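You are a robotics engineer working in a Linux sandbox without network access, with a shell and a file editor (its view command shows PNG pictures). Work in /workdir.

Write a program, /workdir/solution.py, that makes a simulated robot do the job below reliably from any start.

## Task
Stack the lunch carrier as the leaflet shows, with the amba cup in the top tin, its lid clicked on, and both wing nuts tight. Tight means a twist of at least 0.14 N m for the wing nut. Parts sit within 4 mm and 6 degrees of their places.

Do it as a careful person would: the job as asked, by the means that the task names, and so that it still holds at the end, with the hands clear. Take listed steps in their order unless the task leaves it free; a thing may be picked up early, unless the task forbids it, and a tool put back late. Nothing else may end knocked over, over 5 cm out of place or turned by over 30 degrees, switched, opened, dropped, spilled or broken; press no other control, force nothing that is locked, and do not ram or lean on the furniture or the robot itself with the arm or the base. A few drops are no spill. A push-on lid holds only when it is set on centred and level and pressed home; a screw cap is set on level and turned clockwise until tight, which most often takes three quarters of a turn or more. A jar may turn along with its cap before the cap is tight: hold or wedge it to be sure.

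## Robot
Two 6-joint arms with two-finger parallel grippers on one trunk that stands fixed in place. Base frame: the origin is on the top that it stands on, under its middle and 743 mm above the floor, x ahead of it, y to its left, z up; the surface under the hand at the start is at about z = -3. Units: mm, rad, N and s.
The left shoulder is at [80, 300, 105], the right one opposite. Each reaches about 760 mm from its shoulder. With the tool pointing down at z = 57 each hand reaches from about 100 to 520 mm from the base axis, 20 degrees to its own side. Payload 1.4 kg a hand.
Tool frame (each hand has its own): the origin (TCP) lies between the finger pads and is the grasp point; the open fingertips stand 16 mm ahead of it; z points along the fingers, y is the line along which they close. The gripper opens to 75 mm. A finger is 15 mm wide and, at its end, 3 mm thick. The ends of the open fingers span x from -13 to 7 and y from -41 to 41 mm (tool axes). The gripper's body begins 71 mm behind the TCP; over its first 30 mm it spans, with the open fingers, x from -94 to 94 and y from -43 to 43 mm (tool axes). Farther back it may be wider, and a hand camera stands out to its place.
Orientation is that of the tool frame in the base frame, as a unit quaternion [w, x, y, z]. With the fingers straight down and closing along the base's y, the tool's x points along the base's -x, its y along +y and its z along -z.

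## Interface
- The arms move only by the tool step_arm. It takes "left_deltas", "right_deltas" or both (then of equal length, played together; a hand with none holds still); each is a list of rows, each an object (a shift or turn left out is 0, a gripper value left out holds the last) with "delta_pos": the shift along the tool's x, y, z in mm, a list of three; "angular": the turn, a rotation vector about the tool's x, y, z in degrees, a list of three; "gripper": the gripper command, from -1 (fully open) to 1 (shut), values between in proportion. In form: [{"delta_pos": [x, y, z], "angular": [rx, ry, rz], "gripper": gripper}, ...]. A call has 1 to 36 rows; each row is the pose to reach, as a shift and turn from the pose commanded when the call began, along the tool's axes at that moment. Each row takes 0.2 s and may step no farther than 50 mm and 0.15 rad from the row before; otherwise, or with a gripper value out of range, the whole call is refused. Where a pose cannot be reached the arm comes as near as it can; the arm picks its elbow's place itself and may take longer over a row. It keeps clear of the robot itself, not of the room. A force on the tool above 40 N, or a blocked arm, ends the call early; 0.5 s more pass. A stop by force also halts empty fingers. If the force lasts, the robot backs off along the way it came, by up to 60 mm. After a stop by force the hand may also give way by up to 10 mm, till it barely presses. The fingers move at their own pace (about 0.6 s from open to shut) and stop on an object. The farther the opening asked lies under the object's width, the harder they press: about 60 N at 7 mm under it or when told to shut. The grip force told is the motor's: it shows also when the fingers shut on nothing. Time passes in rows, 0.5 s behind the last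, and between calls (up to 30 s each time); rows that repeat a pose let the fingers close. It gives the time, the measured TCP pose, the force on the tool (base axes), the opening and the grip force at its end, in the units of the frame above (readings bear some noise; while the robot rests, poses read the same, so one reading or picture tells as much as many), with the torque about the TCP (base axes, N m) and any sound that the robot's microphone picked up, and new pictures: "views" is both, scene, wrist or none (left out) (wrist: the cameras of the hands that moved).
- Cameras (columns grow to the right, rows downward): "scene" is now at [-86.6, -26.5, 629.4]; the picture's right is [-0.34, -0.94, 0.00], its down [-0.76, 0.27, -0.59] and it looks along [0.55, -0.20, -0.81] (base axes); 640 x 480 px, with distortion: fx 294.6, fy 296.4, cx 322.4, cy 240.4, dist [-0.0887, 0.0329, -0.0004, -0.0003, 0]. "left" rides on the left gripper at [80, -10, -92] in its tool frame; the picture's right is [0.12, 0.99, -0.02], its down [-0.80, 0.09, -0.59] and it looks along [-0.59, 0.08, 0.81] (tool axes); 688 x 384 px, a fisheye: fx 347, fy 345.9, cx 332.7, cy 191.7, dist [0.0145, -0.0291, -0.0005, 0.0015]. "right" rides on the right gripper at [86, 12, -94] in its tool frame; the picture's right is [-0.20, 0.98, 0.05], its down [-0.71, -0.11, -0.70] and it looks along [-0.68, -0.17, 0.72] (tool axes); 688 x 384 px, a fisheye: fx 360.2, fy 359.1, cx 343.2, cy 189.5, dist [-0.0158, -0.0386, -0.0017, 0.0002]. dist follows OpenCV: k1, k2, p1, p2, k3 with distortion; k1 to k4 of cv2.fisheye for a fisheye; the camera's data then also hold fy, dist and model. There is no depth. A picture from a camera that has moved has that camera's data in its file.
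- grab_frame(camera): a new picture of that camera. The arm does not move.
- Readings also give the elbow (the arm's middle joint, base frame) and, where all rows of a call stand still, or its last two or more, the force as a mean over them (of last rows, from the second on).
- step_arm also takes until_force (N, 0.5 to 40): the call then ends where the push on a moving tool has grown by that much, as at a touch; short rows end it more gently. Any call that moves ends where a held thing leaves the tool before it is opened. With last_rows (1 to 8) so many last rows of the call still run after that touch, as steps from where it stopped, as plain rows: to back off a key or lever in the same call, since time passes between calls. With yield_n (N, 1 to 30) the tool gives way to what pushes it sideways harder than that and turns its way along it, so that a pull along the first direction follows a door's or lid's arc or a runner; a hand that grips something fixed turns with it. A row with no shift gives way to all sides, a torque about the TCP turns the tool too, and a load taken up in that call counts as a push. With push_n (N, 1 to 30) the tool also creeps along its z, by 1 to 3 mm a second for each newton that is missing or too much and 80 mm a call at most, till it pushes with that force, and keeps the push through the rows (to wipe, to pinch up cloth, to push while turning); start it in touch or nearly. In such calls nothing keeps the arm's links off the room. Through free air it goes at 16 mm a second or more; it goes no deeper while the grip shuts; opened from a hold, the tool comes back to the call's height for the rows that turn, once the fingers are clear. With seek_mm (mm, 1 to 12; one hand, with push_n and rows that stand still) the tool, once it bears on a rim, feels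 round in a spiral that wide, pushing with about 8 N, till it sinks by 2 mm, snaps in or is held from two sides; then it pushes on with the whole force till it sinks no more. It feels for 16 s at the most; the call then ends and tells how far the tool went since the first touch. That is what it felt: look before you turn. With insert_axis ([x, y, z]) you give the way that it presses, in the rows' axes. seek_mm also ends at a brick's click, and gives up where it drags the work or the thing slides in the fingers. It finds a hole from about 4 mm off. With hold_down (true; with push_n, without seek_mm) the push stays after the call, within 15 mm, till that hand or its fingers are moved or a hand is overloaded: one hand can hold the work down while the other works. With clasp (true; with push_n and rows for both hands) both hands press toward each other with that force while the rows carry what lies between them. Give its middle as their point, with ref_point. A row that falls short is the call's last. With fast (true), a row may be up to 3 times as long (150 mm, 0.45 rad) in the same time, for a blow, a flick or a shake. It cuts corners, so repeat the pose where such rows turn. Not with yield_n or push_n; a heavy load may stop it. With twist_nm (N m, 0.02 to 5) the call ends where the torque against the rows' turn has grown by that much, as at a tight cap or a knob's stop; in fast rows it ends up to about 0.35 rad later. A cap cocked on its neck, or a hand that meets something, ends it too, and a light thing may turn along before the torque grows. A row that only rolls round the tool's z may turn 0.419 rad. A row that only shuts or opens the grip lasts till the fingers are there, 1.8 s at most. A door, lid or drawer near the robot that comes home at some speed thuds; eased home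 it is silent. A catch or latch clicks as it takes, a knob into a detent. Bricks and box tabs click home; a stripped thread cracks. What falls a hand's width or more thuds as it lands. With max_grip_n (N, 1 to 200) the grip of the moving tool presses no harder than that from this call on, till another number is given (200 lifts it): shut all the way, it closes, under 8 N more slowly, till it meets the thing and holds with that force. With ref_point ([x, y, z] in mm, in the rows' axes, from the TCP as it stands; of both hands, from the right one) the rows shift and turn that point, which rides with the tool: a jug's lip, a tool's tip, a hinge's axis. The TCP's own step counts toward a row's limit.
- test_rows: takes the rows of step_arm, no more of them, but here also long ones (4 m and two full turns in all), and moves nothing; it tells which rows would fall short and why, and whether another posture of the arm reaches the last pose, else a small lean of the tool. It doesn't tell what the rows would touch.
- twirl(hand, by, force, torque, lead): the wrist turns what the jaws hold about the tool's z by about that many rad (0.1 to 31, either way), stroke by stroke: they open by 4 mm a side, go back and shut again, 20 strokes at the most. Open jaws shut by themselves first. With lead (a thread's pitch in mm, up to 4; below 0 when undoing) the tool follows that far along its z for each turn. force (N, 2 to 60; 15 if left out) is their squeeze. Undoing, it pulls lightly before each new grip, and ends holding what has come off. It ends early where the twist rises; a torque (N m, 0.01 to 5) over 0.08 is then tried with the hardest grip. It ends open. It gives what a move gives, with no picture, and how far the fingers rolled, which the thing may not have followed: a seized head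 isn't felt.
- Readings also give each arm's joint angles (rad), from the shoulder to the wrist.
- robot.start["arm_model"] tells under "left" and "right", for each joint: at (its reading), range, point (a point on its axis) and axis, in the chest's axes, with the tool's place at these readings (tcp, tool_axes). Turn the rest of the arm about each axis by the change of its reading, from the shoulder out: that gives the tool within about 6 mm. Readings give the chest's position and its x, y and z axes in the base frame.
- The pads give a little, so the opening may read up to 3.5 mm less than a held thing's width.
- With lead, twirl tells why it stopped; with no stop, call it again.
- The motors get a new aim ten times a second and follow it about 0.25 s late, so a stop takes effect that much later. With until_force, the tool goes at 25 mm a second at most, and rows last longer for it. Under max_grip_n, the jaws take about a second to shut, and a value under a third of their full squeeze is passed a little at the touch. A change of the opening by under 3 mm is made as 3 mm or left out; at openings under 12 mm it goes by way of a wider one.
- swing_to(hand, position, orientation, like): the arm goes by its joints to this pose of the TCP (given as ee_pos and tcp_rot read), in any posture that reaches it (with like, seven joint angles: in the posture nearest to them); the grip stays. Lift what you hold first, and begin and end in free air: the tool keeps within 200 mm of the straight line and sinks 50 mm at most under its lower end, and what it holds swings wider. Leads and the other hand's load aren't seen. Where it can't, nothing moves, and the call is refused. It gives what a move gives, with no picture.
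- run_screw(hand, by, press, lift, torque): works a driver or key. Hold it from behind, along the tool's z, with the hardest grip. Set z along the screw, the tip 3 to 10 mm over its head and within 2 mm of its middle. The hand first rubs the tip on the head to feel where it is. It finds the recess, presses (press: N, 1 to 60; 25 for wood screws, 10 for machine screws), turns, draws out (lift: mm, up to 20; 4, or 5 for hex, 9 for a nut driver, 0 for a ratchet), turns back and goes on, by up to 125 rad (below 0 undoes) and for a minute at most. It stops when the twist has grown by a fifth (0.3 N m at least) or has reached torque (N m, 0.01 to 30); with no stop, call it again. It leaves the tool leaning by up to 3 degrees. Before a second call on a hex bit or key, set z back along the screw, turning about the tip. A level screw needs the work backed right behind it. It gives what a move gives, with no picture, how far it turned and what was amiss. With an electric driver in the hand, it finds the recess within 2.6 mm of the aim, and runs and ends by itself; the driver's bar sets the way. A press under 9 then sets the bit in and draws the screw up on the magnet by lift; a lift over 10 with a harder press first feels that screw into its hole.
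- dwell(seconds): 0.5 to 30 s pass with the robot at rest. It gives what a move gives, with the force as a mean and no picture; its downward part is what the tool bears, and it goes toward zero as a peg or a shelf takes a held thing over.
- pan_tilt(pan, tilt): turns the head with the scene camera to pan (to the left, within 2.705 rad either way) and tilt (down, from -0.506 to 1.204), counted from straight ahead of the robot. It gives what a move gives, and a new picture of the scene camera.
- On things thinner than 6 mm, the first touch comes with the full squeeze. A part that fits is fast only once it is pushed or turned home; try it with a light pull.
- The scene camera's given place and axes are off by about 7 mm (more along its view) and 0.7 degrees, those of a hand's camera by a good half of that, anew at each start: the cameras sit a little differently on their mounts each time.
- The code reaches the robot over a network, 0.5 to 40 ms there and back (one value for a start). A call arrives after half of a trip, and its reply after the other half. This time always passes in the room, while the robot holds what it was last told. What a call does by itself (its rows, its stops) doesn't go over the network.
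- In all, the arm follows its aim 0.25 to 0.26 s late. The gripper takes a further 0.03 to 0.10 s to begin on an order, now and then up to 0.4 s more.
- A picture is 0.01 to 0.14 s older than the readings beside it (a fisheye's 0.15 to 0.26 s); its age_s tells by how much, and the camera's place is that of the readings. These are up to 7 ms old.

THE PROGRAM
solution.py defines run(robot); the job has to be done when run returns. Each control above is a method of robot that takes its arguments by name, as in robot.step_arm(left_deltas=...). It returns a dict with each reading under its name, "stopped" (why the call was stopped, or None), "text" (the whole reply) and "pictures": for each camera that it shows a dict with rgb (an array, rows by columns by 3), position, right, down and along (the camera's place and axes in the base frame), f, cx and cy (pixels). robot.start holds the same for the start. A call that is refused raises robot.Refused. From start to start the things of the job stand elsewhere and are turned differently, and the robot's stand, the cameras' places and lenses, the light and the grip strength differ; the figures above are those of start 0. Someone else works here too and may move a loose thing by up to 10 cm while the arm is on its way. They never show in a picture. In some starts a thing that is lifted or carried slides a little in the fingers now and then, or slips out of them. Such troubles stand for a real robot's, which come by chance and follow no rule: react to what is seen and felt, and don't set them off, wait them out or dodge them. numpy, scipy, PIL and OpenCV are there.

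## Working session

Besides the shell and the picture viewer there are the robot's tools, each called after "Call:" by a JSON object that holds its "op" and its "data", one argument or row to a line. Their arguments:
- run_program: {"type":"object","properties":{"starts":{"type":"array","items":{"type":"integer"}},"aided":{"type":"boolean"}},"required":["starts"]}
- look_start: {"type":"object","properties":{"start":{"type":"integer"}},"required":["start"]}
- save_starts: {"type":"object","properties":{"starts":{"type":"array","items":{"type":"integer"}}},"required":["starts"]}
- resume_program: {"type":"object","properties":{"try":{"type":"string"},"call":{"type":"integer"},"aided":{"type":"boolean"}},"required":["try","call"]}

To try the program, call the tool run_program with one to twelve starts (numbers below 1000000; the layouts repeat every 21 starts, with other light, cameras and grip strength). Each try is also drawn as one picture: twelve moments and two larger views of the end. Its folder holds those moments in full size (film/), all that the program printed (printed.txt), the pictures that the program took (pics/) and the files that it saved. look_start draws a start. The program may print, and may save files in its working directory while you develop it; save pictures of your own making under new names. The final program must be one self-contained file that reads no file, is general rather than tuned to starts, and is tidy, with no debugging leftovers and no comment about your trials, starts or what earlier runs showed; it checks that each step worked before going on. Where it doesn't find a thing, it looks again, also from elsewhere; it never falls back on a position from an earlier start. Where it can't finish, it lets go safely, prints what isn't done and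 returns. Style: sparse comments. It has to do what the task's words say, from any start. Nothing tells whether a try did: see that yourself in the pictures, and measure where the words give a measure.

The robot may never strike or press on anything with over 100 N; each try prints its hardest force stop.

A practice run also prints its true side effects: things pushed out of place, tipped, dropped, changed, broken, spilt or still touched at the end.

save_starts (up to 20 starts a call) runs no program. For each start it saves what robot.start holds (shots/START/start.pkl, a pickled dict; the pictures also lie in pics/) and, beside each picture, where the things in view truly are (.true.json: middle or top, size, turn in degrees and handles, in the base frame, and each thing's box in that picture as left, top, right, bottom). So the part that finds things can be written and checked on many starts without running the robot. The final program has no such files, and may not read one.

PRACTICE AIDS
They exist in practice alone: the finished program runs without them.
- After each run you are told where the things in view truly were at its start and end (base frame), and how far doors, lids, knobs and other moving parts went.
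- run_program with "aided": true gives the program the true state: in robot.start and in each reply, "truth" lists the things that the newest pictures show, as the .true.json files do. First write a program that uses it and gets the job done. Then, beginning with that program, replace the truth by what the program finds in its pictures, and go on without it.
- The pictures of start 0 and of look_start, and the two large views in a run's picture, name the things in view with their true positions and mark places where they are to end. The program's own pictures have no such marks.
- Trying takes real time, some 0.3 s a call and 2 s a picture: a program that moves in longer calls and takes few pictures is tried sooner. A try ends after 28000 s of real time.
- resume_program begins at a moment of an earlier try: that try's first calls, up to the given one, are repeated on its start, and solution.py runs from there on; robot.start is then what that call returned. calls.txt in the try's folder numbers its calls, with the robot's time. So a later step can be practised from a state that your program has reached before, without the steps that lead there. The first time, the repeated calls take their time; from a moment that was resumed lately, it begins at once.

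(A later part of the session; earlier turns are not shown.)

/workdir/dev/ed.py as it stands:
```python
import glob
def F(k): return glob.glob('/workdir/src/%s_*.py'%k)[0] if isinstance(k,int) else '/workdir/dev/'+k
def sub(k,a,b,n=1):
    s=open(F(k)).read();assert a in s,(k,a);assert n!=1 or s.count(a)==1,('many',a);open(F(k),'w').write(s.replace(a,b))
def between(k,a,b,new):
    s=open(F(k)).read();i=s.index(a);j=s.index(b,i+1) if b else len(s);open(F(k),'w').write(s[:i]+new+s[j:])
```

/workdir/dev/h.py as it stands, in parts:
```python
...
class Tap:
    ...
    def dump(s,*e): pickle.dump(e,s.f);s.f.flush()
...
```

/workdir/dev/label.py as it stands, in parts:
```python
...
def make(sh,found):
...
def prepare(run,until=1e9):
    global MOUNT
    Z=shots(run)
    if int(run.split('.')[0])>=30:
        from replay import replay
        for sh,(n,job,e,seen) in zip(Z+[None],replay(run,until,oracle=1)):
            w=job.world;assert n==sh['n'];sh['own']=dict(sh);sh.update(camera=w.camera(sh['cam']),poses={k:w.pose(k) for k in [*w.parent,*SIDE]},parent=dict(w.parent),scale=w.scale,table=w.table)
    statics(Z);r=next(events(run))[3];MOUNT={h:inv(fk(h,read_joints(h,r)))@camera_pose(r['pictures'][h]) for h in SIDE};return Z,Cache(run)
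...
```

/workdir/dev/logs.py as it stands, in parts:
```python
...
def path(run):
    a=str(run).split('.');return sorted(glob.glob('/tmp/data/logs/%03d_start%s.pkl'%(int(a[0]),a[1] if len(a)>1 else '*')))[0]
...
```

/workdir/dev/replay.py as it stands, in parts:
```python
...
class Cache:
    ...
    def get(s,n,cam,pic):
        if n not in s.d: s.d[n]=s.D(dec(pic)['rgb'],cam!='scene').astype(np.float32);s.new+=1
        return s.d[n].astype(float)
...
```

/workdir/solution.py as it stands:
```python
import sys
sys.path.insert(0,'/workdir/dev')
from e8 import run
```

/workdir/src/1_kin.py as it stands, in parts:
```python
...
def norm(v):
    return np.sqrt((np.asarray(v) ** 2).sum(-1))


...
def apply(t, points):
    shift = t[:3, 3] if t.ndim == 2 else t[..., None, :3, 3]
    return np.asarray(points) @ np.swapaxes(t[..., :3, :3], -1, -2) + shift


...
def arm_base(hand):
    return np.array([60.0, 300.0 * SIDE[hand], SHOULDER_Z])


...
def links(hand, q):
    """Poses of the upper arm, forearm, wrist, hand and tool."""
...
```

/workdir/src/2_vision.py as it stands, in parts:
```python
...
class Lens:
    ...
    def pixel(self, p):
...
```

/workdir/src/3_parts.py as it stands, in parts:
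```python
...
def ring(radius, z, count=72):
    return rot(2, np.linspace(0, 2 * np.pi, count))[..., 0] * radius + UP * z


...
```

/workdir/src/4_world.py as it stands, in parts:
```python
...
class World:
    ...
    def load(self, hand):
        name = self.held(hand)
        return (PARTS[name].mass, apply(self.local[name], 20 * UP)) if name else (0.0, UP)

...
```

```bash
cd /workdir/dev; sed -n 30,145p h.py | cut -c1-200; cat e8.py | cut -c1-220
```

```text
            except s.Refused as e: log('REFUSED',name,e);raise
            s.take(name,kw,r)
            extra=[l for l in r['text'].split('\n') if l and not l.startswith(('t:','left_','right_','chest','head','pics/','picture','left joints allow','right joints allow'))] if name!='grab_frame' 
            if r.get('stopped') or extra: log('!',name,r.get('stopped') or '',' | '.join(extra)[:260])
            return r
        return f
def err(world,name):
    c=[t for t in S.tap.truth if NAMES.get(t['name'])==name.split()[-1]]
    if not c or name not in world.parent: return None
    T=world.pose(name);p=apply(T,MID[name]*world.scale*UP);t=min(c,key=lambda t:norm(p-t['centre']))
    return np.r_[p-t['centre'],0 if name in('cup','cap','lid') else wrap(np.degrees(bearing(T[:3,0]))-t['yaw'],180)]
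def errs(world,names=None): return ' '.join('%s%s'%(n,err(world,n)) for n in names or world.parent if err(world,n) is not None)
def true(name):
    return [(t['centre'],t['yaw'],t['tilt']) for t in S.tap.truth if NAMES.get(t['name'])==name.split()[-1]]
def short(a):
    if isinstance(a,np.ndarray):
        if a.shape==(4,4): return 'T%s/%d'%(a[:3,3].round(),np.degrees(bearing(a[:3,0])))
        return str(a) if a.size<=6 else 'A%s'%(a.shape,)
    if isinstance(a,dict): return '{}'
    if isinstance(a,(tuple,list)): return '('+','.join(map(short,a))+')'
    return '%.3g'%a if isinstance(a,float) else 'fn' if callable(a) else str(a)[:40]
def traced(cls,name):
    f=getattr(cls,name)
    @functools.wraps(f)
    def g(self,*a,**k):
        log(name,*map(short,a),*['%s=%s'%(x,short(v)) for x,v in k.items()]);S.depth+=1
        try: r=f(self,*a,**k)
        except Trouble as e:
            if not hasattr(e,'told'): e.told=1;S.trouble+=not isinstance(e,NoWay);log('TROUBLE',e)
            raise
        finally: S.depth-=1
        if r is not None and not isinstance(r,dict): log(' ->',short(r))
        return r
    setattr(cls,name,g)
DESIGN={'frame':(156,120,220.7),'red':(157,112,46),'handle':(157,96,51),'lid':(112,112,30),'block':(110,44,22)}
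def oracle(w,truth):
    rows=[];nuts=[t for t in truth if t['name']=='wing nut'];pairs=[(NAMES[t['name']],t) for t in truth if NAMES.get(t['name']) in PARTS and t['name']!='wing nut']
    d=lambda n,t:norm(apply(w.pose(n),9*UP)-t['centre']) if n in w.parent else 60
    if len(nuts)==2: pairs+=min([list(zip(NUTS,o)) for o in(nuts,nuts[::-1])],key=lambda z:sum(d(*a) for a in z))
    elif nuts: pairs+=[min([(n,nuts[0]) for n in NUTS],key=lambda a:d(*a))]
    for n,t in pairs:
        y=np.radians(t['yaw'])
        if n not in w.parent or w.parent[n]=='table' and(norm(apply(w.pose(n),MID[n]*w.scale*UP)-t['centre'])>20 or n not in('cup','cap','lid') and abs(wrap(bearing(w.pose(n)[:3,0])-y,2*np.pi if n in 
            w.lay(n,t['centre'],y,5,.1)
            if t['foot_top_z'][0]>w.table+5 or n=='block': w.doubt(n,spread((0,0,10),0))
    def f(x):
        o=[]
        for n,t in pairs:
            T=w.pose(n,x);k=x[:,w.slot['scale']];o+=[T[:,:3,3]+T[:,:3,2]*MID[n]*k-t['centre']]
            if n not in('cup','cap','lid'): o+=[wrap(np.degrees(bearing(T[:,:3,0]))-t['yaw'],180)[:,None]]
            if n in DESIGN: o+=[(k*DESIGN[n]-t['size']).mean(-1,keepdims=True)]
            if t['tilt']==0: o+=[np.degrees(T[:,:2,2])]
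        return np.hstack(o)
    if not pairs: return
    for it in range(2):
        e=f(np.vstack([w.x,w.x+1e-5*np.eye(len(w.x))]));J=((e[1:]-e[0])/1e-5).T;x0=w.x.copy()
        for j,e0 in zip(J,e[0]):
            r=e0+j@(w.x-x0);Pj=w.cov@j;v=j@Pj
            if v>.12 or abs(r)>.65: w.x=w.x-Pj*r/(v+.1);w.cov=w.cov-np.outer(Pj,Pj)/(v+.1)
        bad=[n for n,t in pairs if np.abs(err(w,n)).max()>1.1]
        if not bad or it: break
        for n in bad: w.doubt(n,spread(1.5,.02))
_see=World.see
def see(self,camera,picture,*a,**k):
    S.inner+=1
    if S.oracle: oracle(self,S.tap.truth)
    r=_see(self,camera,picture,*a,**k);S.inner-=1
    S.tap.dump('see',camera,dict(camera=self.camera(camera),poses={n:self.pose(n) for n in [*self.parent,*SIDE]},parent=dict(self.parent),scale=self.scale,table=self.table,seen=r))
    focus=[n for n in self.parent if n in getattr(S,'focus',()) or self.parent[n] in SIDE]
    log('see',camera,' '.join('%s:%.1f'%(n[:5],v) for n,v in r.items() if v>.2),'|',errs(self,focus) if focus else '')
    if S.oracle: r={n:max(v,1.6*(err(self,n) is not None)) for n,v in r.items()}
    return r
World.see=see
def op(name):
    f=getattr(World,name)
    def g(self,*a):
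        if S.tap and not S.inner: S.tap.dump('op',name,() if name=='read' else a)
        if S.tap and S.inner==1 and not S.oracle and name in('doubt','lay') and sys._getframe(1).f_code.co_name in('reconsider','discover'): log('JUMP',a[0],a[1][:2] if name=='lay' else '')
        S.inner+=1
        try: return f(self,*a)
        finally: S.inner-=1
    setattr(World,name,g)
for n in 'read attach thread settle doubt forget lay put'.split(): op(n)
_sup=World.supposing
@contextmanager
def supposing(self):
    S.inner+=1
    with _sup(self): yield
    S.inner-=1
World.supposing=supposing
QUIET={'hover','rise','misgivings','at_hand','crowding','approach','seat','holds','check_hold','lift_for','take_scores','strokes','heard','site_worth','park','park_both','upright','entry','seat_scores
for cls in (Job,Rig):
    for c in cls.__mro__[:-1]:
        for n,f in list(vars(c).items()):
            if isinstance(f,types.FunctionType) and n not in QUIET and not n.startswith('_'): traced(c,n)
def checkpoint(job):
    os.makedirs('/tmp/data/ckpt',exist_ok=True);r,d=job.rig.robot,job.world.detect;job.rig.robot=job.world.detect=None
    pickle.dump(job,open('/tmp/data/ckpt/%s_%d.pkl'%(S.tap.run.replace('_start','.'),S.tap.n),'wb'));job.rig.robot,job.world.detect=r,d;log('CHECKPOINT')
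def fresh(job,tap):
    class R: start=pickle.load(open('/workdir/shots/0/start.pkl','rb'))
    new=Job(R)
    for a,b in((job,new),(job.rig,new.rig),(job.space,new.space),(job.world,new.world)):
        for k,v in vars(b).items(): vars(a).setdefault(k,v)
    job.space.widen()
def begin(robot,resume=None):
    tap=Tap(robot)
    if resume:
        job=pickle.load(open('/tmp/data/ckpt/%s.pkl'%resume,'rb'));job.rig.robot=tap;job.world.detect=Detector();fresh(job,tap);tap.n=int(resume.split('_')[1]);tap.dump('n',tap.n);tap.dump('cmd',job.r
    else: job=Job(tap)
    S.job=job;return job
def guarded(f):
    def run(robot):
        try: f(robot)
        except Exception: print(*[l for l in traceback.format_exc().split("\n") if l and not l.startswith("    ")][-4:],sep="\n")
        print('calls',S.tap.n,'cpu %.0f real %.0f'%(time.process_time(),time.time()-S.t0))
    return run
from h import *
flag=lambda n:os.path.exists('/tmp/data/'+n)
def extra(job,hand):
    with job.world.supposing(): job.rig.look(hand)
def collecting():
    study,pick=Job.study,Handler.pick;U=np.random.default_rng().uniform;done={}
    def more(s,name,hand,target):
        done[name]=done.get(name,0)+1;e=s.entry(name);eyes=[]
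        for _ in range((5 if name in NUTS else 1 if name in('cup','cap','lid') else 2)*(done[name]<2+(name in NUTS))):
            tools=np.array([target(z) for z in(e+4,s.hover(name))])@s.world.relative(hand,name);el=U(.1,.5 if name in NUTS else 1.1)
            p=min(apply(target(e+9),s.guides(name)),key=lambda g:norm(g-arm_base(OTHER[hand])));s.watch(hand,p,tools,(el,el+.15),eyes[-1:]);extra(s,OTHER[hand]);eyes.append(p-s.world.camera(OTHER[hand])[:3,3])
        return study(s,name,hand,target)
    def round_about(s,name,hand,grip):
        if name in SMALL and (name,) not in done:
            done[name,]=1;s.rig.park(OTHER[hand]);sights=[]
            for _ in range(6 if name in NUTS else 3):
                el=U(.5,1.3);p=s.world.pose(name)[:3,3]
                with suppress(NoWay): s.rig.go_and_see(hand,p,U(120,230),(el,el+.15),sights[-2:]);extra(s,hand);sights.append(p-s.world.camera(hand)[:3,3])
        return pick(s,name,hand,grip)
    Job.study,Handler.pick=more,round_about
@guarded
def run(robot):
    S.oracle=flag('ORACLE');job=begin(robot);w=job.world;quick=flag('QUICK')
    if flag('COLLECT'): collecting()
    job.survey();print('survey%d'%S.tap.n,*set(PARTS)-set(w.parent),end=' ')
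    for text,name,action in job.steps():
        if quick and 'tight' in text: continue
        S.focus=(name,'frame');S.trouble=0;job.persist(name,action);checkpoint(job);log('DONE',text,true(name),true('frame'));print('%s%d%s'%(name[:2],S.tap.n,'!'*S.trouble),end=' ')
    job.recover()
```

```bash
cd /workdir/dev; cat > geo.py <<'EOF'
"""Occlusion model for labelling pictures."""
import numpy as np,cv2
from scipy.spatial import ConvexHull
import sol
from sol import apply,inv,norm,pose,rot,ring,UP,PARTS,TINS,ROD_X,ROD_TOP,EAR_Z,POINT_CLASSES as POINTS
F4=np.float32;CURVES=('rim','rod','plate','cuprim','capedge','board')
class Hull:
    def __init__(s,points,mat='x'):
        p=np.array(points,float);s.eq=np.unique(ConvexHull(p).equations.round(6),axis=0);s.c=p.mean(0);s.r=norm(p-s.c).max()
    def hit(s,o,d):
        t=np.full(len(d),np.inf);v=s.c-o;al=d@v;m=np.nonzero((v@v-al*al<s.r**2)&(al>-s.r))[0]
        if len(m):
            dn=d[m]@s.eq[:,:3].T;h=-(s.eq[:,:3]@o+s.eq[:,3])/np.where(np.abs(dn)<1e-9,1e-9,dn)
            a=np.where(dn<0,h,-1e9).max(1);b=np.where(dn>=0,h,1e9).min(1);t[m]=np.where((a<b)&(a>1),a,np.inf)
        return t
def box(lo,hi,mat='x',T=np.eye(4)): return Hull(apply(T,[[x,y,z] for x in(lo[0],hi[0]) for y in(lo[1],hi[1]) for z in(lo[2],hi[2])]),mat)
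def cyl(a,b,r,mat='x',r2=None,n=14):
    a,b=np.array(a,float),np.array(b,float);V=np.linalg.svd((b-a)[None])[2][1:];c=ring(1.,0,n+1)[1:,:2]@V
    return Hull(np.vstack([a+r*c,b+(r2 or r)*c]),mat)
def tube(c,r0,z0,r1,z1,th,n=24):
    R=[ring(r,z,n+1)+c for r,z in((r0,z0),(r0-th,z0),(r1,z1),(r1-th,z1))];return [Hull(np.vstack([x[i:i+2] for x in R])) for i in range(n)]
def around(c,r,n,ph=0): return np.array(c,float)+rot(2,np.arange(n)*2*np.pi/n+ph)[...,0]*r
SIZE=dict(red=60,green=60,blue=60,cream=60,ear=20,tip=10,foot=14,frame=50,knob=24,eye=18,gripend=16,grip=24,cup=30,cap=34,well=30,nut=18,wing=10,hub=11,finger=12)
_B={}
def build(name):
    """prims, key points (class, point, probes, size, depth allowed under the own surface), curves"""
    if name in _B: return _B[name]
    X=(ROD_X,-ROD_X);z=lambda h:(0,0,h)
    if name in TINS:
        P=tube(0,52,0,55.3,45.6,1.5,36)+[cyl(z(0),z(7 if name=='cream' else 27),52,n=24)]
        for x in X: P+=tube(np.array([x,0,0]),11.5,EAR_Z-3.2,11.5,EAR_Z+3.2,6,10)
        if name=='cream': P+=tube(0,26,7,26,14,3,12)
    elif name=='frame': P=[cyl(z(0),z(6),60,n=32),box((-76,-11,0),(76,11,6))]+[cyl((x,0,6),(x,0,ROD_TOP),2.8,n=8) for x in X]
    elif name=='cup': P=tube(0,18,0,21,27,1.4,20)+[cyl(z(0),z(18),18)]
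    elif name=='cap': P=[cyl(z(0),z(9.4),24.5,n=24)]
    elif name=='lid': P=[cyl(z(0),z(5),56,n=36),cyl(z(5),z(7),53,n=24),cyl(z(7),z(13),36,r2=28,n=20),cyl(z(13),z(18),6),cyl(z(18),z(30),12.5)]
    elif name=='handle':
        P=[box((-58,-10,0),(58,10,6)),box((-7,-45,0),(7,45,6)),cyl((0,-32,43),(0,32,43),8),cyl((0,-42,43),(0,42,43),3)]+[cyl((0,y,6),(0,y,46),3,n=8) for y in(42,-42)]
        for x in X: P+=tube(np.array([x,0,0]),11.5,0,11.5,6.4,6,10)
    elif name=='nut': P=[cyl(z(0),z(10),6.3)]+[box((k*5,-1.6,6),(k*15.5,1.6,18)) for k in(1,-1)]
    K=[]
    for c,p in PARTS[name].marks:
        p=np.array(p,float)
        probes,tol={**dict.fromkeys(TINS,(np.vstack([around(p,54.7,12,.26),around(z(28 if name!='cream' else 15),32,6)]),3)),'ear':(around(p,9.5,8),7),'tip':(p-np.outer((0,3,6),UP),12),
            'foot':(np.vstack([around(p,7,4),p+3*UP]),6),'frame':(np.vstack([around(p,50,8),around(p,22,6)]),3),'knob':(np.vstack([around(p-UP,10,6),around(z(7),46,8)]),5),'eye':(around(p,9.5,8),7),
            'gripend':(p-np.outer((0,3,6),np.sign(p)*(0,1,0)),14),'grip':(p+np.outer(np.linspace(-30,30,11),(0,1,0)),14),'cup':(around(p,20.2,12),3),'cap':(np.vstack([around(p,22,10),around(p,10,6)]),3),
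            'well':(around(p,23,10),4),'nut':(np.array([z(2),z(8),(8,0,11),(-8,0,11),(13,0,15),(-13,0,15)]),40),'wing':(p+[(0,0,0),(2.5,0,0),(-2.5,0,0),(0,0,2.5),(0,0,-3)],40),
            'hub':(np.vstack([around(p+2*UP,5,4),p+UP]),40)}[c]
        K.append((c,p,probes,SIZE[c],tol))
    n={'rim':97,'rod':110,'plate':97,'cuprim':65,'capedge':65}
    C=[(c,np.linspace(l[0],l[-1],110) if c=='rod' else ring(norm(l[0,:2]),l[0,2],n[c]),14 if c=='rod' else 3) for c,l in PARTS[name].lines]
    _B[name]=P,K,C;return _B[name]
def hand_model(gap,mount,own):
    P=[];K=[]
    for s in(1,-1):
        P.append(Hull([(x,s*(gap/2+y),z) for z,x0,th in((16,-6,3),(-8,-27,6),(-33,-52,12),(-66,-83,22)) for x in(7,x0) for y in(0,th)]))
        p=np.array((1,s*(gap/2+1.3),15.5));K.append(('finger',p,p+[(0,0,0),(4,0,-2),(4,0,-6)],SIZE['finger'],14))
    P+=[box((-92,-42,-95),(8,42,-71)),cyl((-44,0,-95),(-44,0,-200),33)]
    if not own: P.append(box((-19,-19,-32),(19,19,2),T=mount))
    return P,K,[]
def arm_model(hand,q):
    P=[cyl(*apply(T,g[[0,-1],:3]),g[0,3]*.72,n=8) for T,g in zip(sol.links(hand,q),sol.LIMBS)];b=sol.arm_base(hand)
    return P+[cyl(b*(1,1,0),b+45*UP,48,n=8)],[],[]
class Thing:
    def __init__(s,name,model,T,k=1.): s.name=name;s.P,s.K,s.C=model;s.T=T;s.Ti=inv(T);s.k=k
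    def world(s,p): return apply(s.T,np.array(p,float)*s.k)
    def hit(s,o,d):
        o,d=apply(s.Ti,o)/s.k,d@s.T[:3,:3];return np.min([p.hit(o,d) for p in s.P],0)*s.k
def labels(TH,lens,T,shape):
    G=[];V=inv(T);o=T[:3,3]
    for i,t in enumerate(TH): G+=[(i,t.world(k[2]),k[4] if len(k)>4 else 60) for k in t.K]+[(i,t.world(c[1]),c[2]) for c in t.C]
    P=np.vstack([g[1] for g in G]);n=[len(g[1]) for g in G];own=np.repeat([g[0] for g in G],n);tol=np.repeat([g[2] for g in G],n);far=norm(P-o);d=(P-o)/far[:,None]
    vis=np.ones(len(P),bool)
    for i,t in enumerate(TH): vis&=t.hit(o,d)>far-np.where(own==i,tol,np.minimum(tol,3))
    c=apply(V,P);ahead=c[:,2]>.3*far;pix=lens.pixel(c);inside=ahead&((pix>0)&(pix<shape[::-1])).all(1);cut=iter(np.split(np.arange(len(P)),np.cumsum(n)));K=[];C=[]
    for t in TH:
        for k in t.K:
            j=next(cut);p=apply(V,t.world(k[1]))
            if p[2]>.3*norm(p): K.append([POINTS.index(k[0]),*lens.pixel(p),(vis&inside)[j].mean(),k[3]*lens.focal[0]/norm(p)])
        for cv in t.C:
            j=next(cut);a=ahead[j];C.append(np.c_[np.full(len(j),CURVES.index(cv[0])),pix[j],vis[j]&a,np.r_[a[:-1]&a[1:],0]])
    return np.array(K,F4).reshape(-1,5),np.vstack(C).astype(F4)
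EOF
cat > geocheck.py <<'EOF'
import label
from label import *
import collections
R=collections.defaultdict(list);CV=collections.defaultdict(list)
for run in sys.argv[1:]:
    f='/tmp/data/geocheck_%s.pkl'%run
    if not os.path.exists(f):
        Z,D=prepare(run);tag=os.path.basename(path(run))[:-4].replace('_start','.')
        Z=[sh for sh in Z if os.path.exists('/tmp/data/real/%s_%d.lab'%(tag,sh['n']))]
        pickle.dump((tag,label.MOUNT,[(sh,D.get(sh['n'],sh['cam'],sh['pic'])) for sh in Z]),open(f,'wb'))
    tag,label.MOUNT,Z=pickle.load(open(f,'rb'))
    for sh,found in Z[::2]:
        K0,C0=pickle.load(open('/tmp/data/real/%s_%d.lab'%(tag,sh['n']),'rb'));K,C,s=make(sh,found)
        for k in K0:
            m=K[K[:,0]==k[0]]
            if len(m) and 0<k[1]<640 and 0<k[2]<384:
                m=m[norm(m[:,1:3]-k[1:3]).argmin()]
                if .25 not in(k[3],m[3]): R[int(k[0])].append([k[3],m[3],k[4]/m[4],norm(m[1:3]-k[1:3])])
        for c in range(6):
            a,b=C0[(C0[:,0]==c)&(C0[:,4]>0)],C[C[:,0]==c];a=a[(a[:,1]>0)&(a[:,1]<640)&(a[:,2]>0)&(a[:,2]<384)]
            if len(a) and (b[:,3]>0).any():
                CV[c]+=np.c_[a[:,3],cKDTree(b[b[:,3]>0,1:3]).query(a[:,1:3])[0]<1.5].tolist()
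for c in sorted(R):
    r=np.array(R[c]);print('%8s n%4d size %.2f px %.1f | oldpos %4d newpos %4d  pos->neg %3d neg->pos %3d corr %.2f'%(CLASSES[c],len(r),*np.median(r[:,2:],0),*(r[:,:2]>.35).sum(0),((r[:,0]>.35)&(r[:,1]<=.1)).sum(),((r[:,1]>.35)&(r[:,0]<=.1)).sum(),np.corrcoef(r[:,:2].T)[0,1]))
for c in CV: print(CLASSES[21+c],sorted(collections.Counter(map(tuple,np.array(CV[c],int).tolist())).items()))
EOF
time python3 geocheck.py 030.53 2>&1 | tail -32
```

```text
real	2m1.022s
user	1m54.438s
sys	0m2.852s
```

```bash
cd /workdir/dev; ls /tmp/data/real | grep lab | sed 's/_.*//' | sort | uniq -c | tail -22 | awk '{printf "%s:%s ",$2,$1}'; ls /tmp/data; rm /tmp/data/geocheck_030.53.pkl
```

```text
029.24:380 029.26:353 029.28:392 029.38:154 029.40:334 030.43:474 030.44:457 030.46:394 030.48:412 030.50:479 030.51:304 030.54:352 030.55:366 031.66:302 031.68:299 031.69:360 031.71:409 031.73:294 031.77:348 031.80:395 031.81:342 031.82:333 LIMIT
backup
ckpt
det
fake
geo.pkl
geocheck_030.53.pkl
held
label30.log
label31.log
labelh.log
logs
mem.log
noway_0_89.pkl
noway_14_65.pkl
noway_17_498.pkl
noway_17_87.pkl
noway_3_128.pkl
noway_5_130.pkl
noway_8_133.pkl
noway_8_193.pkl
phases.pkl
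probe.pkl
real
src_ctx5
syn
```

```bash
cd /workdir/dev; time python3 geocheck.py 031.71 2>&1 | tail -32
```

```text
     red n  74 size 0.92 px 0.1 | oldpos   24 newpos   36  pos->neg   0 neg->pos   9 corr 0.90
   green n  85 size 0.92 px 0.1 | oldpos   29 newpos   39  pos->neg   0 neg->pos   9 corr 0.88
    blue n  99 size 0.92 px 0.1 | oldpos   30 newpos   41  pos->neg   0 neg->pos  11 corr 0.91
   cream n 116 size 0.92 px 0.1 | oldpos   61 newpos   66  pos->neg   0 neg->pos   0 corr 0.97
     ear n 693 size 0.59 px 0.2 | oldpos  448 newpos  419  pos->neg   6 neg->pos   2 corr 0.92
     tip n 254 size 0.40 px 0.2 | oldpos  162 newpos  164  pos->neg   1 neg->pos   3 corr 0.95
    foot n 122 size 0.56 px 0.1 | oldpos   72 newpos   74  pos->neg   0 neg->pos   0 corr 0.93
   frame n  61 size 1.19 px 0.1 | oldpos    6 newpos    6  pos->neg   0 neg->pos   0 corr 0.98
    knob n  96 size 1.24 px 0.1 | oldpos   65 newpos   67  pos->neg   0 neg->pos   0 corr 0.97
     eye n 148 size 0.66 px 0.2 | oldpos  108 newpos   93  pos->neg   6 neg->pos   3 corr 0.73
 gripend n 178 size 0.56 px 0.3 | oldpos  126 newpos  128  pos->neg   2 neg->pos   3 corr 0.93
    grip n  87 size 1.65 px 0.3 | oldpos   75 newpos   72  pos->neg   1 neg->pos   0 corr 0.88
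     cup n  87 size 0.69 px 0.1 | oldpos   27 newpos   31  pos->neg   0 neg->pos   4 corr 0.93
     cap n 131 size 0.70 px 0.2 | oldpos   69 newpos   69  pos->neg   0 neg->pos   0 corr 0.98
    well n 110 size 0.82 px 0.1 | oldpos   35 newpos   35  pos->neg   0 neg->pos   0 corr 1.00
     nut n 247 size 0.88 px 0.2 | oldpos  173 newpos  173  pos->neg   0 neg->pos   0 corr 0.98
    wing n 494 size 0.59 px 0.2 | oldpos  341 newpos  341  pos->neg   1 neg->pos   0 corr 0.97
     hub n 247 size 0.63 px 0.2 | oldpos  184 newpos  182  pos->neg   1 neg->pos   0 corr 0.95
  finger n 385 size 0.33 px 0.3 | oldpos  230 newpos  282  pos->neg   0 neg->pos  49 corr 0.73
   block n 176 size 1.00 px 0.2 | oldpos  109 newpos  110  pos->neg   0 neg->pos   0 corr 0.98
rim [((0, 0), 15571), ((0, 1), 7903), ((1, 0), 490), ((1, 1), 13200)]
capedge [((0, 0), 720), ((0, 1), 332), ((1, 0), 455), ((1, 1), 3227)]
board [((0, 0), 4976), ((0, 1), 812), ((1, 0), 355), ((1, 1), 3680)]
rod [((0, 0), 8731), ((0, 1), 1587), ((1, 0), 296), ((1, 1), 9824)]
plate [((0, 0), 5573), ((0, 1), 704), ((1, 0), 1350), ((1, 1), 7034)]
cuprim [((0, 0), 412), ((0, 1), 262), ((1, 0), 98), ((1, 1), 1479)]
real	2m29.131s
user	2m20.042s
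sys	0m3.876s
```

```bash
cd /workdir/dev; python3 - <<'EOF'
from ed import *
sub('geo.py',"SIZE=dict(red=60,green=60,blue=60,cream=60,ear=20,tip=10,foot=14,frame=50,knob=24,eye=18,gripend=16,grip=24,cup=30,cap=34,well=30,nut=18,wing=10,hub=11,finger=12)","SIZE=dict(red=55,green=55,blue=55,cream=55,ear=12,tip=4,foot=8,frame=60,knob=30,eye=12,gripend=9,grip=40,cup=21,cap=24,well=25,nut=16,wing=6,hub=7,finger=4)")
sub('geo.py',"P=tube(0,52,0,55.3,45.6,1.5,36)","P=tube(0,55.8,4,55.8,45.8,2.4,36)")
sub('geo.py',"np.minimum(tol,3))","np.where(tol==7,3,.9))")
sub('geo.py',"around(z(28 if name!='cream' else 15),32,6)]),3)","around(z(28 if name!='cream' else 15),32,6)]),2)")
sub('geo.py',"'ear':(around(p,9.5,8),7)","'ear':(around(p,10.5,8),14)")
sub('geo.py',"'eye':(around(p,9.5,8),7)","'eye':(around(p,10.5,8),14)")
sub('geo.py',"14 if c=='rod' else 3)","14 if c=='rod' else 5 if c in('plate','capedge') else 2.5)")
EOF
time python3 geocheck.py 031.71 2>&1 | tail -32
```

```text
     red n  74 size 1.01 px 0.1 | oldpos   24 newpos   26  pos->neg   0 neg->pos   0 corr 0.97
   green n  86 size 1.01 px 0.1 | oldpos   29 newpos   29  pos->neg   0 neg->pos   0 corr 0.96
    blue n  99 size 1.01 px 0.1 | oldpos   30 newpos   29  pos->neg   0 neg->pos   0 corr 0.98
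   cream n 116 size 1.01 px 0.1 | oldpos   61 newpos   57  pos->neg   0 neg->pos   0 corr 0.95
     ear n 701 size 0.99 px 0.2 | oldpos  453 newpos  454  pos->neg   1 neg->pos   3 corr 0.97
     tip n 254 size 0.99 px 0.2 | oldpos  162 newpos  162  pos->neg   1 neg->pos   1 corr 0.97
    foot n 122 size 0.99 px 0.1 | oldpos   72 newpos   74  pos->neg   0 neg->pos   0 corr 0.94
   frame n  63 size 0.99 px 0.1 | oldpos    6 newpos    6  pos->neg   0 neg->pos   0 corr 0.96
    knob n  96 size 0.99 px 0.1 | oldpos   65 newpos   66  pos->neg   0 neg->pos   0 corr 0.98
     eye n 164 size 0.99 px 0.2 | oldpos  123 newpos  121  pos->neg   0 neg->pos   3 corr 0.87
 gripend n 179 size 0.99 px 0.3 | oldpos  126 newpos  128  pos->neg   2 neg->pos   3 corr 0.93
    grip n  87 size 0.99 px 0.3 | oldpos   75 newpos   72  pos->neg   1 neg->pos   0 corr 0.88
     cup n  89 size 0.99 px 0.1 | oldpos   27 newpos   27  pos->neg   0 neg->pos   0 corr 1.00
     cap n 130 size 0.99 px 0.2 | oldpos   69 newpos   69  pos->neg   0 neg->pos   0 corr 0.98
    well n 110 size 0.99 px 0.1 | oldpos   35 newpos   35  pos->neg   0 neg->pos   0 corr 1.00
     nut n 248 size 0.99 px 0.2 | oldpos  173 newpos  173  pos->neg   0 neg->pos   0 corr 0.98
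    wing n 495 size 0.99 px 0.2 | oldpos  341 newpos  341  pos->neg   2 neg->pos   0 corr 0.97
     hub n 247 size 0.99 px 0.2 | oldpos  184 newpos  182  pos->neg   1 neg->pos   0 corr 0.94
  finger n 387 size 1.00 px 0.3 | oldpos  230 newpos  280  pos->neg   0 neg->pos  48 corr 0.73
   block n 176 size 1.00 px 0.2 | oldpos  109 newpos  109  pos->neg   0 neg->pos   0 corr 0.98
rim [((0, 0), 21568), ((0, 1), 1906), ((1, 0), 730), ((1, 1), 12960)]
capedge [((0, 0), 745), ((0, 1), 307), ((1, 0), 457), ((1, 1), 3225)]
board [((0, 0), 5010), ((0, 1), 778), ((1, 0), 355), ((1, 1), 3680)]
rod [((0, 0), 8811), ((0, 1), 1507), ((1, 0), 299), ((1, 1), 9821)]
plate [((0, 0), 5780), ((0, 1), 497), ((1, 0), 1222), ((1, 1), 7162)]
cuprim [((0, 0), 218), ((0, 1), 8), ((1, 0), 100), ((1, 1), 1477)]
real	0m28.535s
user	0m25.713s
sys	0m1.989s
```

```bash
cd /workdir/dev; python3 - <<'EOF'
from ed import *
sub('geo.py',"p+[(0,0,0),(4,0,-2),(4,0,-6)],SIZE['finger'],14)","p+[(0,0,0),(0,0,-2),(0,0,-4)],SIZE['finger'],9)")
EOF
python3 geocheck.py 031.71 2>&1 | grep finger; cp geo.py /tmp/data/backup/geo_1.py; cat phases.py | cut -c1-250; cat use.sh; ls e10.py; cat ../layouts.txt | head -5 | cut -c1-200
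```

```text
  finger n 435 size 1.00 px 0.2 | oldpos  230 newpos  219  pos->neg  13 neg->pos   2 corr 0.93
"""phase of each labelled picture -> /tmp/data/phases.pkl"""
import re,glob,pickle,os,sys
F='/tmp/data/phases.pkl'
def update(tag):
    P=pickle.load(open(F,'rb')) if os.path.exists(F) else {};st=[]
    for l in open('/workdir/runs/%s/trace.txt'%tag.replace('.','_start'),errors='ignore'):
        m=re.match(r' *(\d+) +\S+ (\.*)(\w+) ?(.*)',l)
        if not m: continue
        st=st[:len(m[2])]+[m[3]+' '+m[4][:10]]
        if m[3]=='see':
            s='|'.join(st);small=re.search(r'(insert|pick|search|drag) (nut|second|cap)',s)
            P['%s_%s'%(tag,m[1])]='scene' if 'see scene' in s else ('nutinsert' if small else 'insert') if 'insert' in s else 'nutpick' if small else 'pick' if 'pick' in s else 'tighten' if 'stroke' in s else 'other'
    pickle.dump(P,open(F+'~','wb'));os.rename(F+'~',F)
if __name__=='__main__':
    import collections
    files=[os.path.basename(f)[:-4] for f in glob.glob('/tmp/data/real/*.lab')]
    for tag in {f.split('_')[0] for f in files}:
        try: update(tag)
        except OSError as e: print(e)
    P=pickle.load(open(F,'rb'));print(collections.Counter(P.get(f) for f in files))
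#!/bin/bash
printf "import sys\nsys.path.insert(0,'/workdir/dev')\nfrom $1 import run\n" > /workdir/solution.py
--- 0 [-0.346, 0.941] [397.6, 293.1, 113.8] [397.3, -293.7, 124.7] [-86.6 -26.5 629.4]
   amba cup               [149, -530, 10] [39, 39, 25] -32 0 -3.0
   blue rice tin          [502, 197, 19] [148, 105, 43] 94 0 -3.0
   carrier frame          [389, -166, 101] [147, 113, 207] -27 0 -3.0
   carrier handle         [221, -268, 21] [148, 90, 48] -104 0 -3.0ls: cannot access 'e10.py': No such file or directory
```

```bash
cd /workdir/dev; (nohup nice -n 5 python3 label.py 032.92 032.102 032.90 032.87 032.86 032.89 032.91 032.101 > /tmp/data/label32.log 2>&1 &) ; sleep 2; cat ed.py; cat fakes.sh; wc fake.py; grep -n "def \|^class " fake.py | cut -c1-150
```

```text
import glob
def F(k): return glob.glob('/workdir/src/%s_*.py'%k)[0] if isinstance(k,int) else '/workdir/dev/'+k
def sub(k,a,b,n=1):
    s=open(F(k)).read();assert a in s,(k,a);assert n!=1 or s.count(a)==1,('many',a);open(F(k),'w').write(s.replace(a,b))
def between(k,a,b,new):
    s=open(F(k)).read();i=s.index(a);j=s.index(b,i+1) if b else len(s);open(F(k),'w').write(s[:i]+new+s[j:])
#!/bin/bash
cd /workdir/dev; echo "${@:-$(seq 0 20)}" | tr ' ' '\n' | timeout 570 xargs -P2 -n1 python3 fake.py 2>&1 | sort -n | cut -c1-200
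  59  191 3568 fake.py
4:def truth(s):
11:def send(self,hand,postures,gap=None,**k):
19:def follow(self,hand,postures,rest=2,learn=False,**k):
25:def look(s,*a):
29:def release(s,name,hand,parent):
34:def route(s,*a,**k):
39:def setup(s):
```

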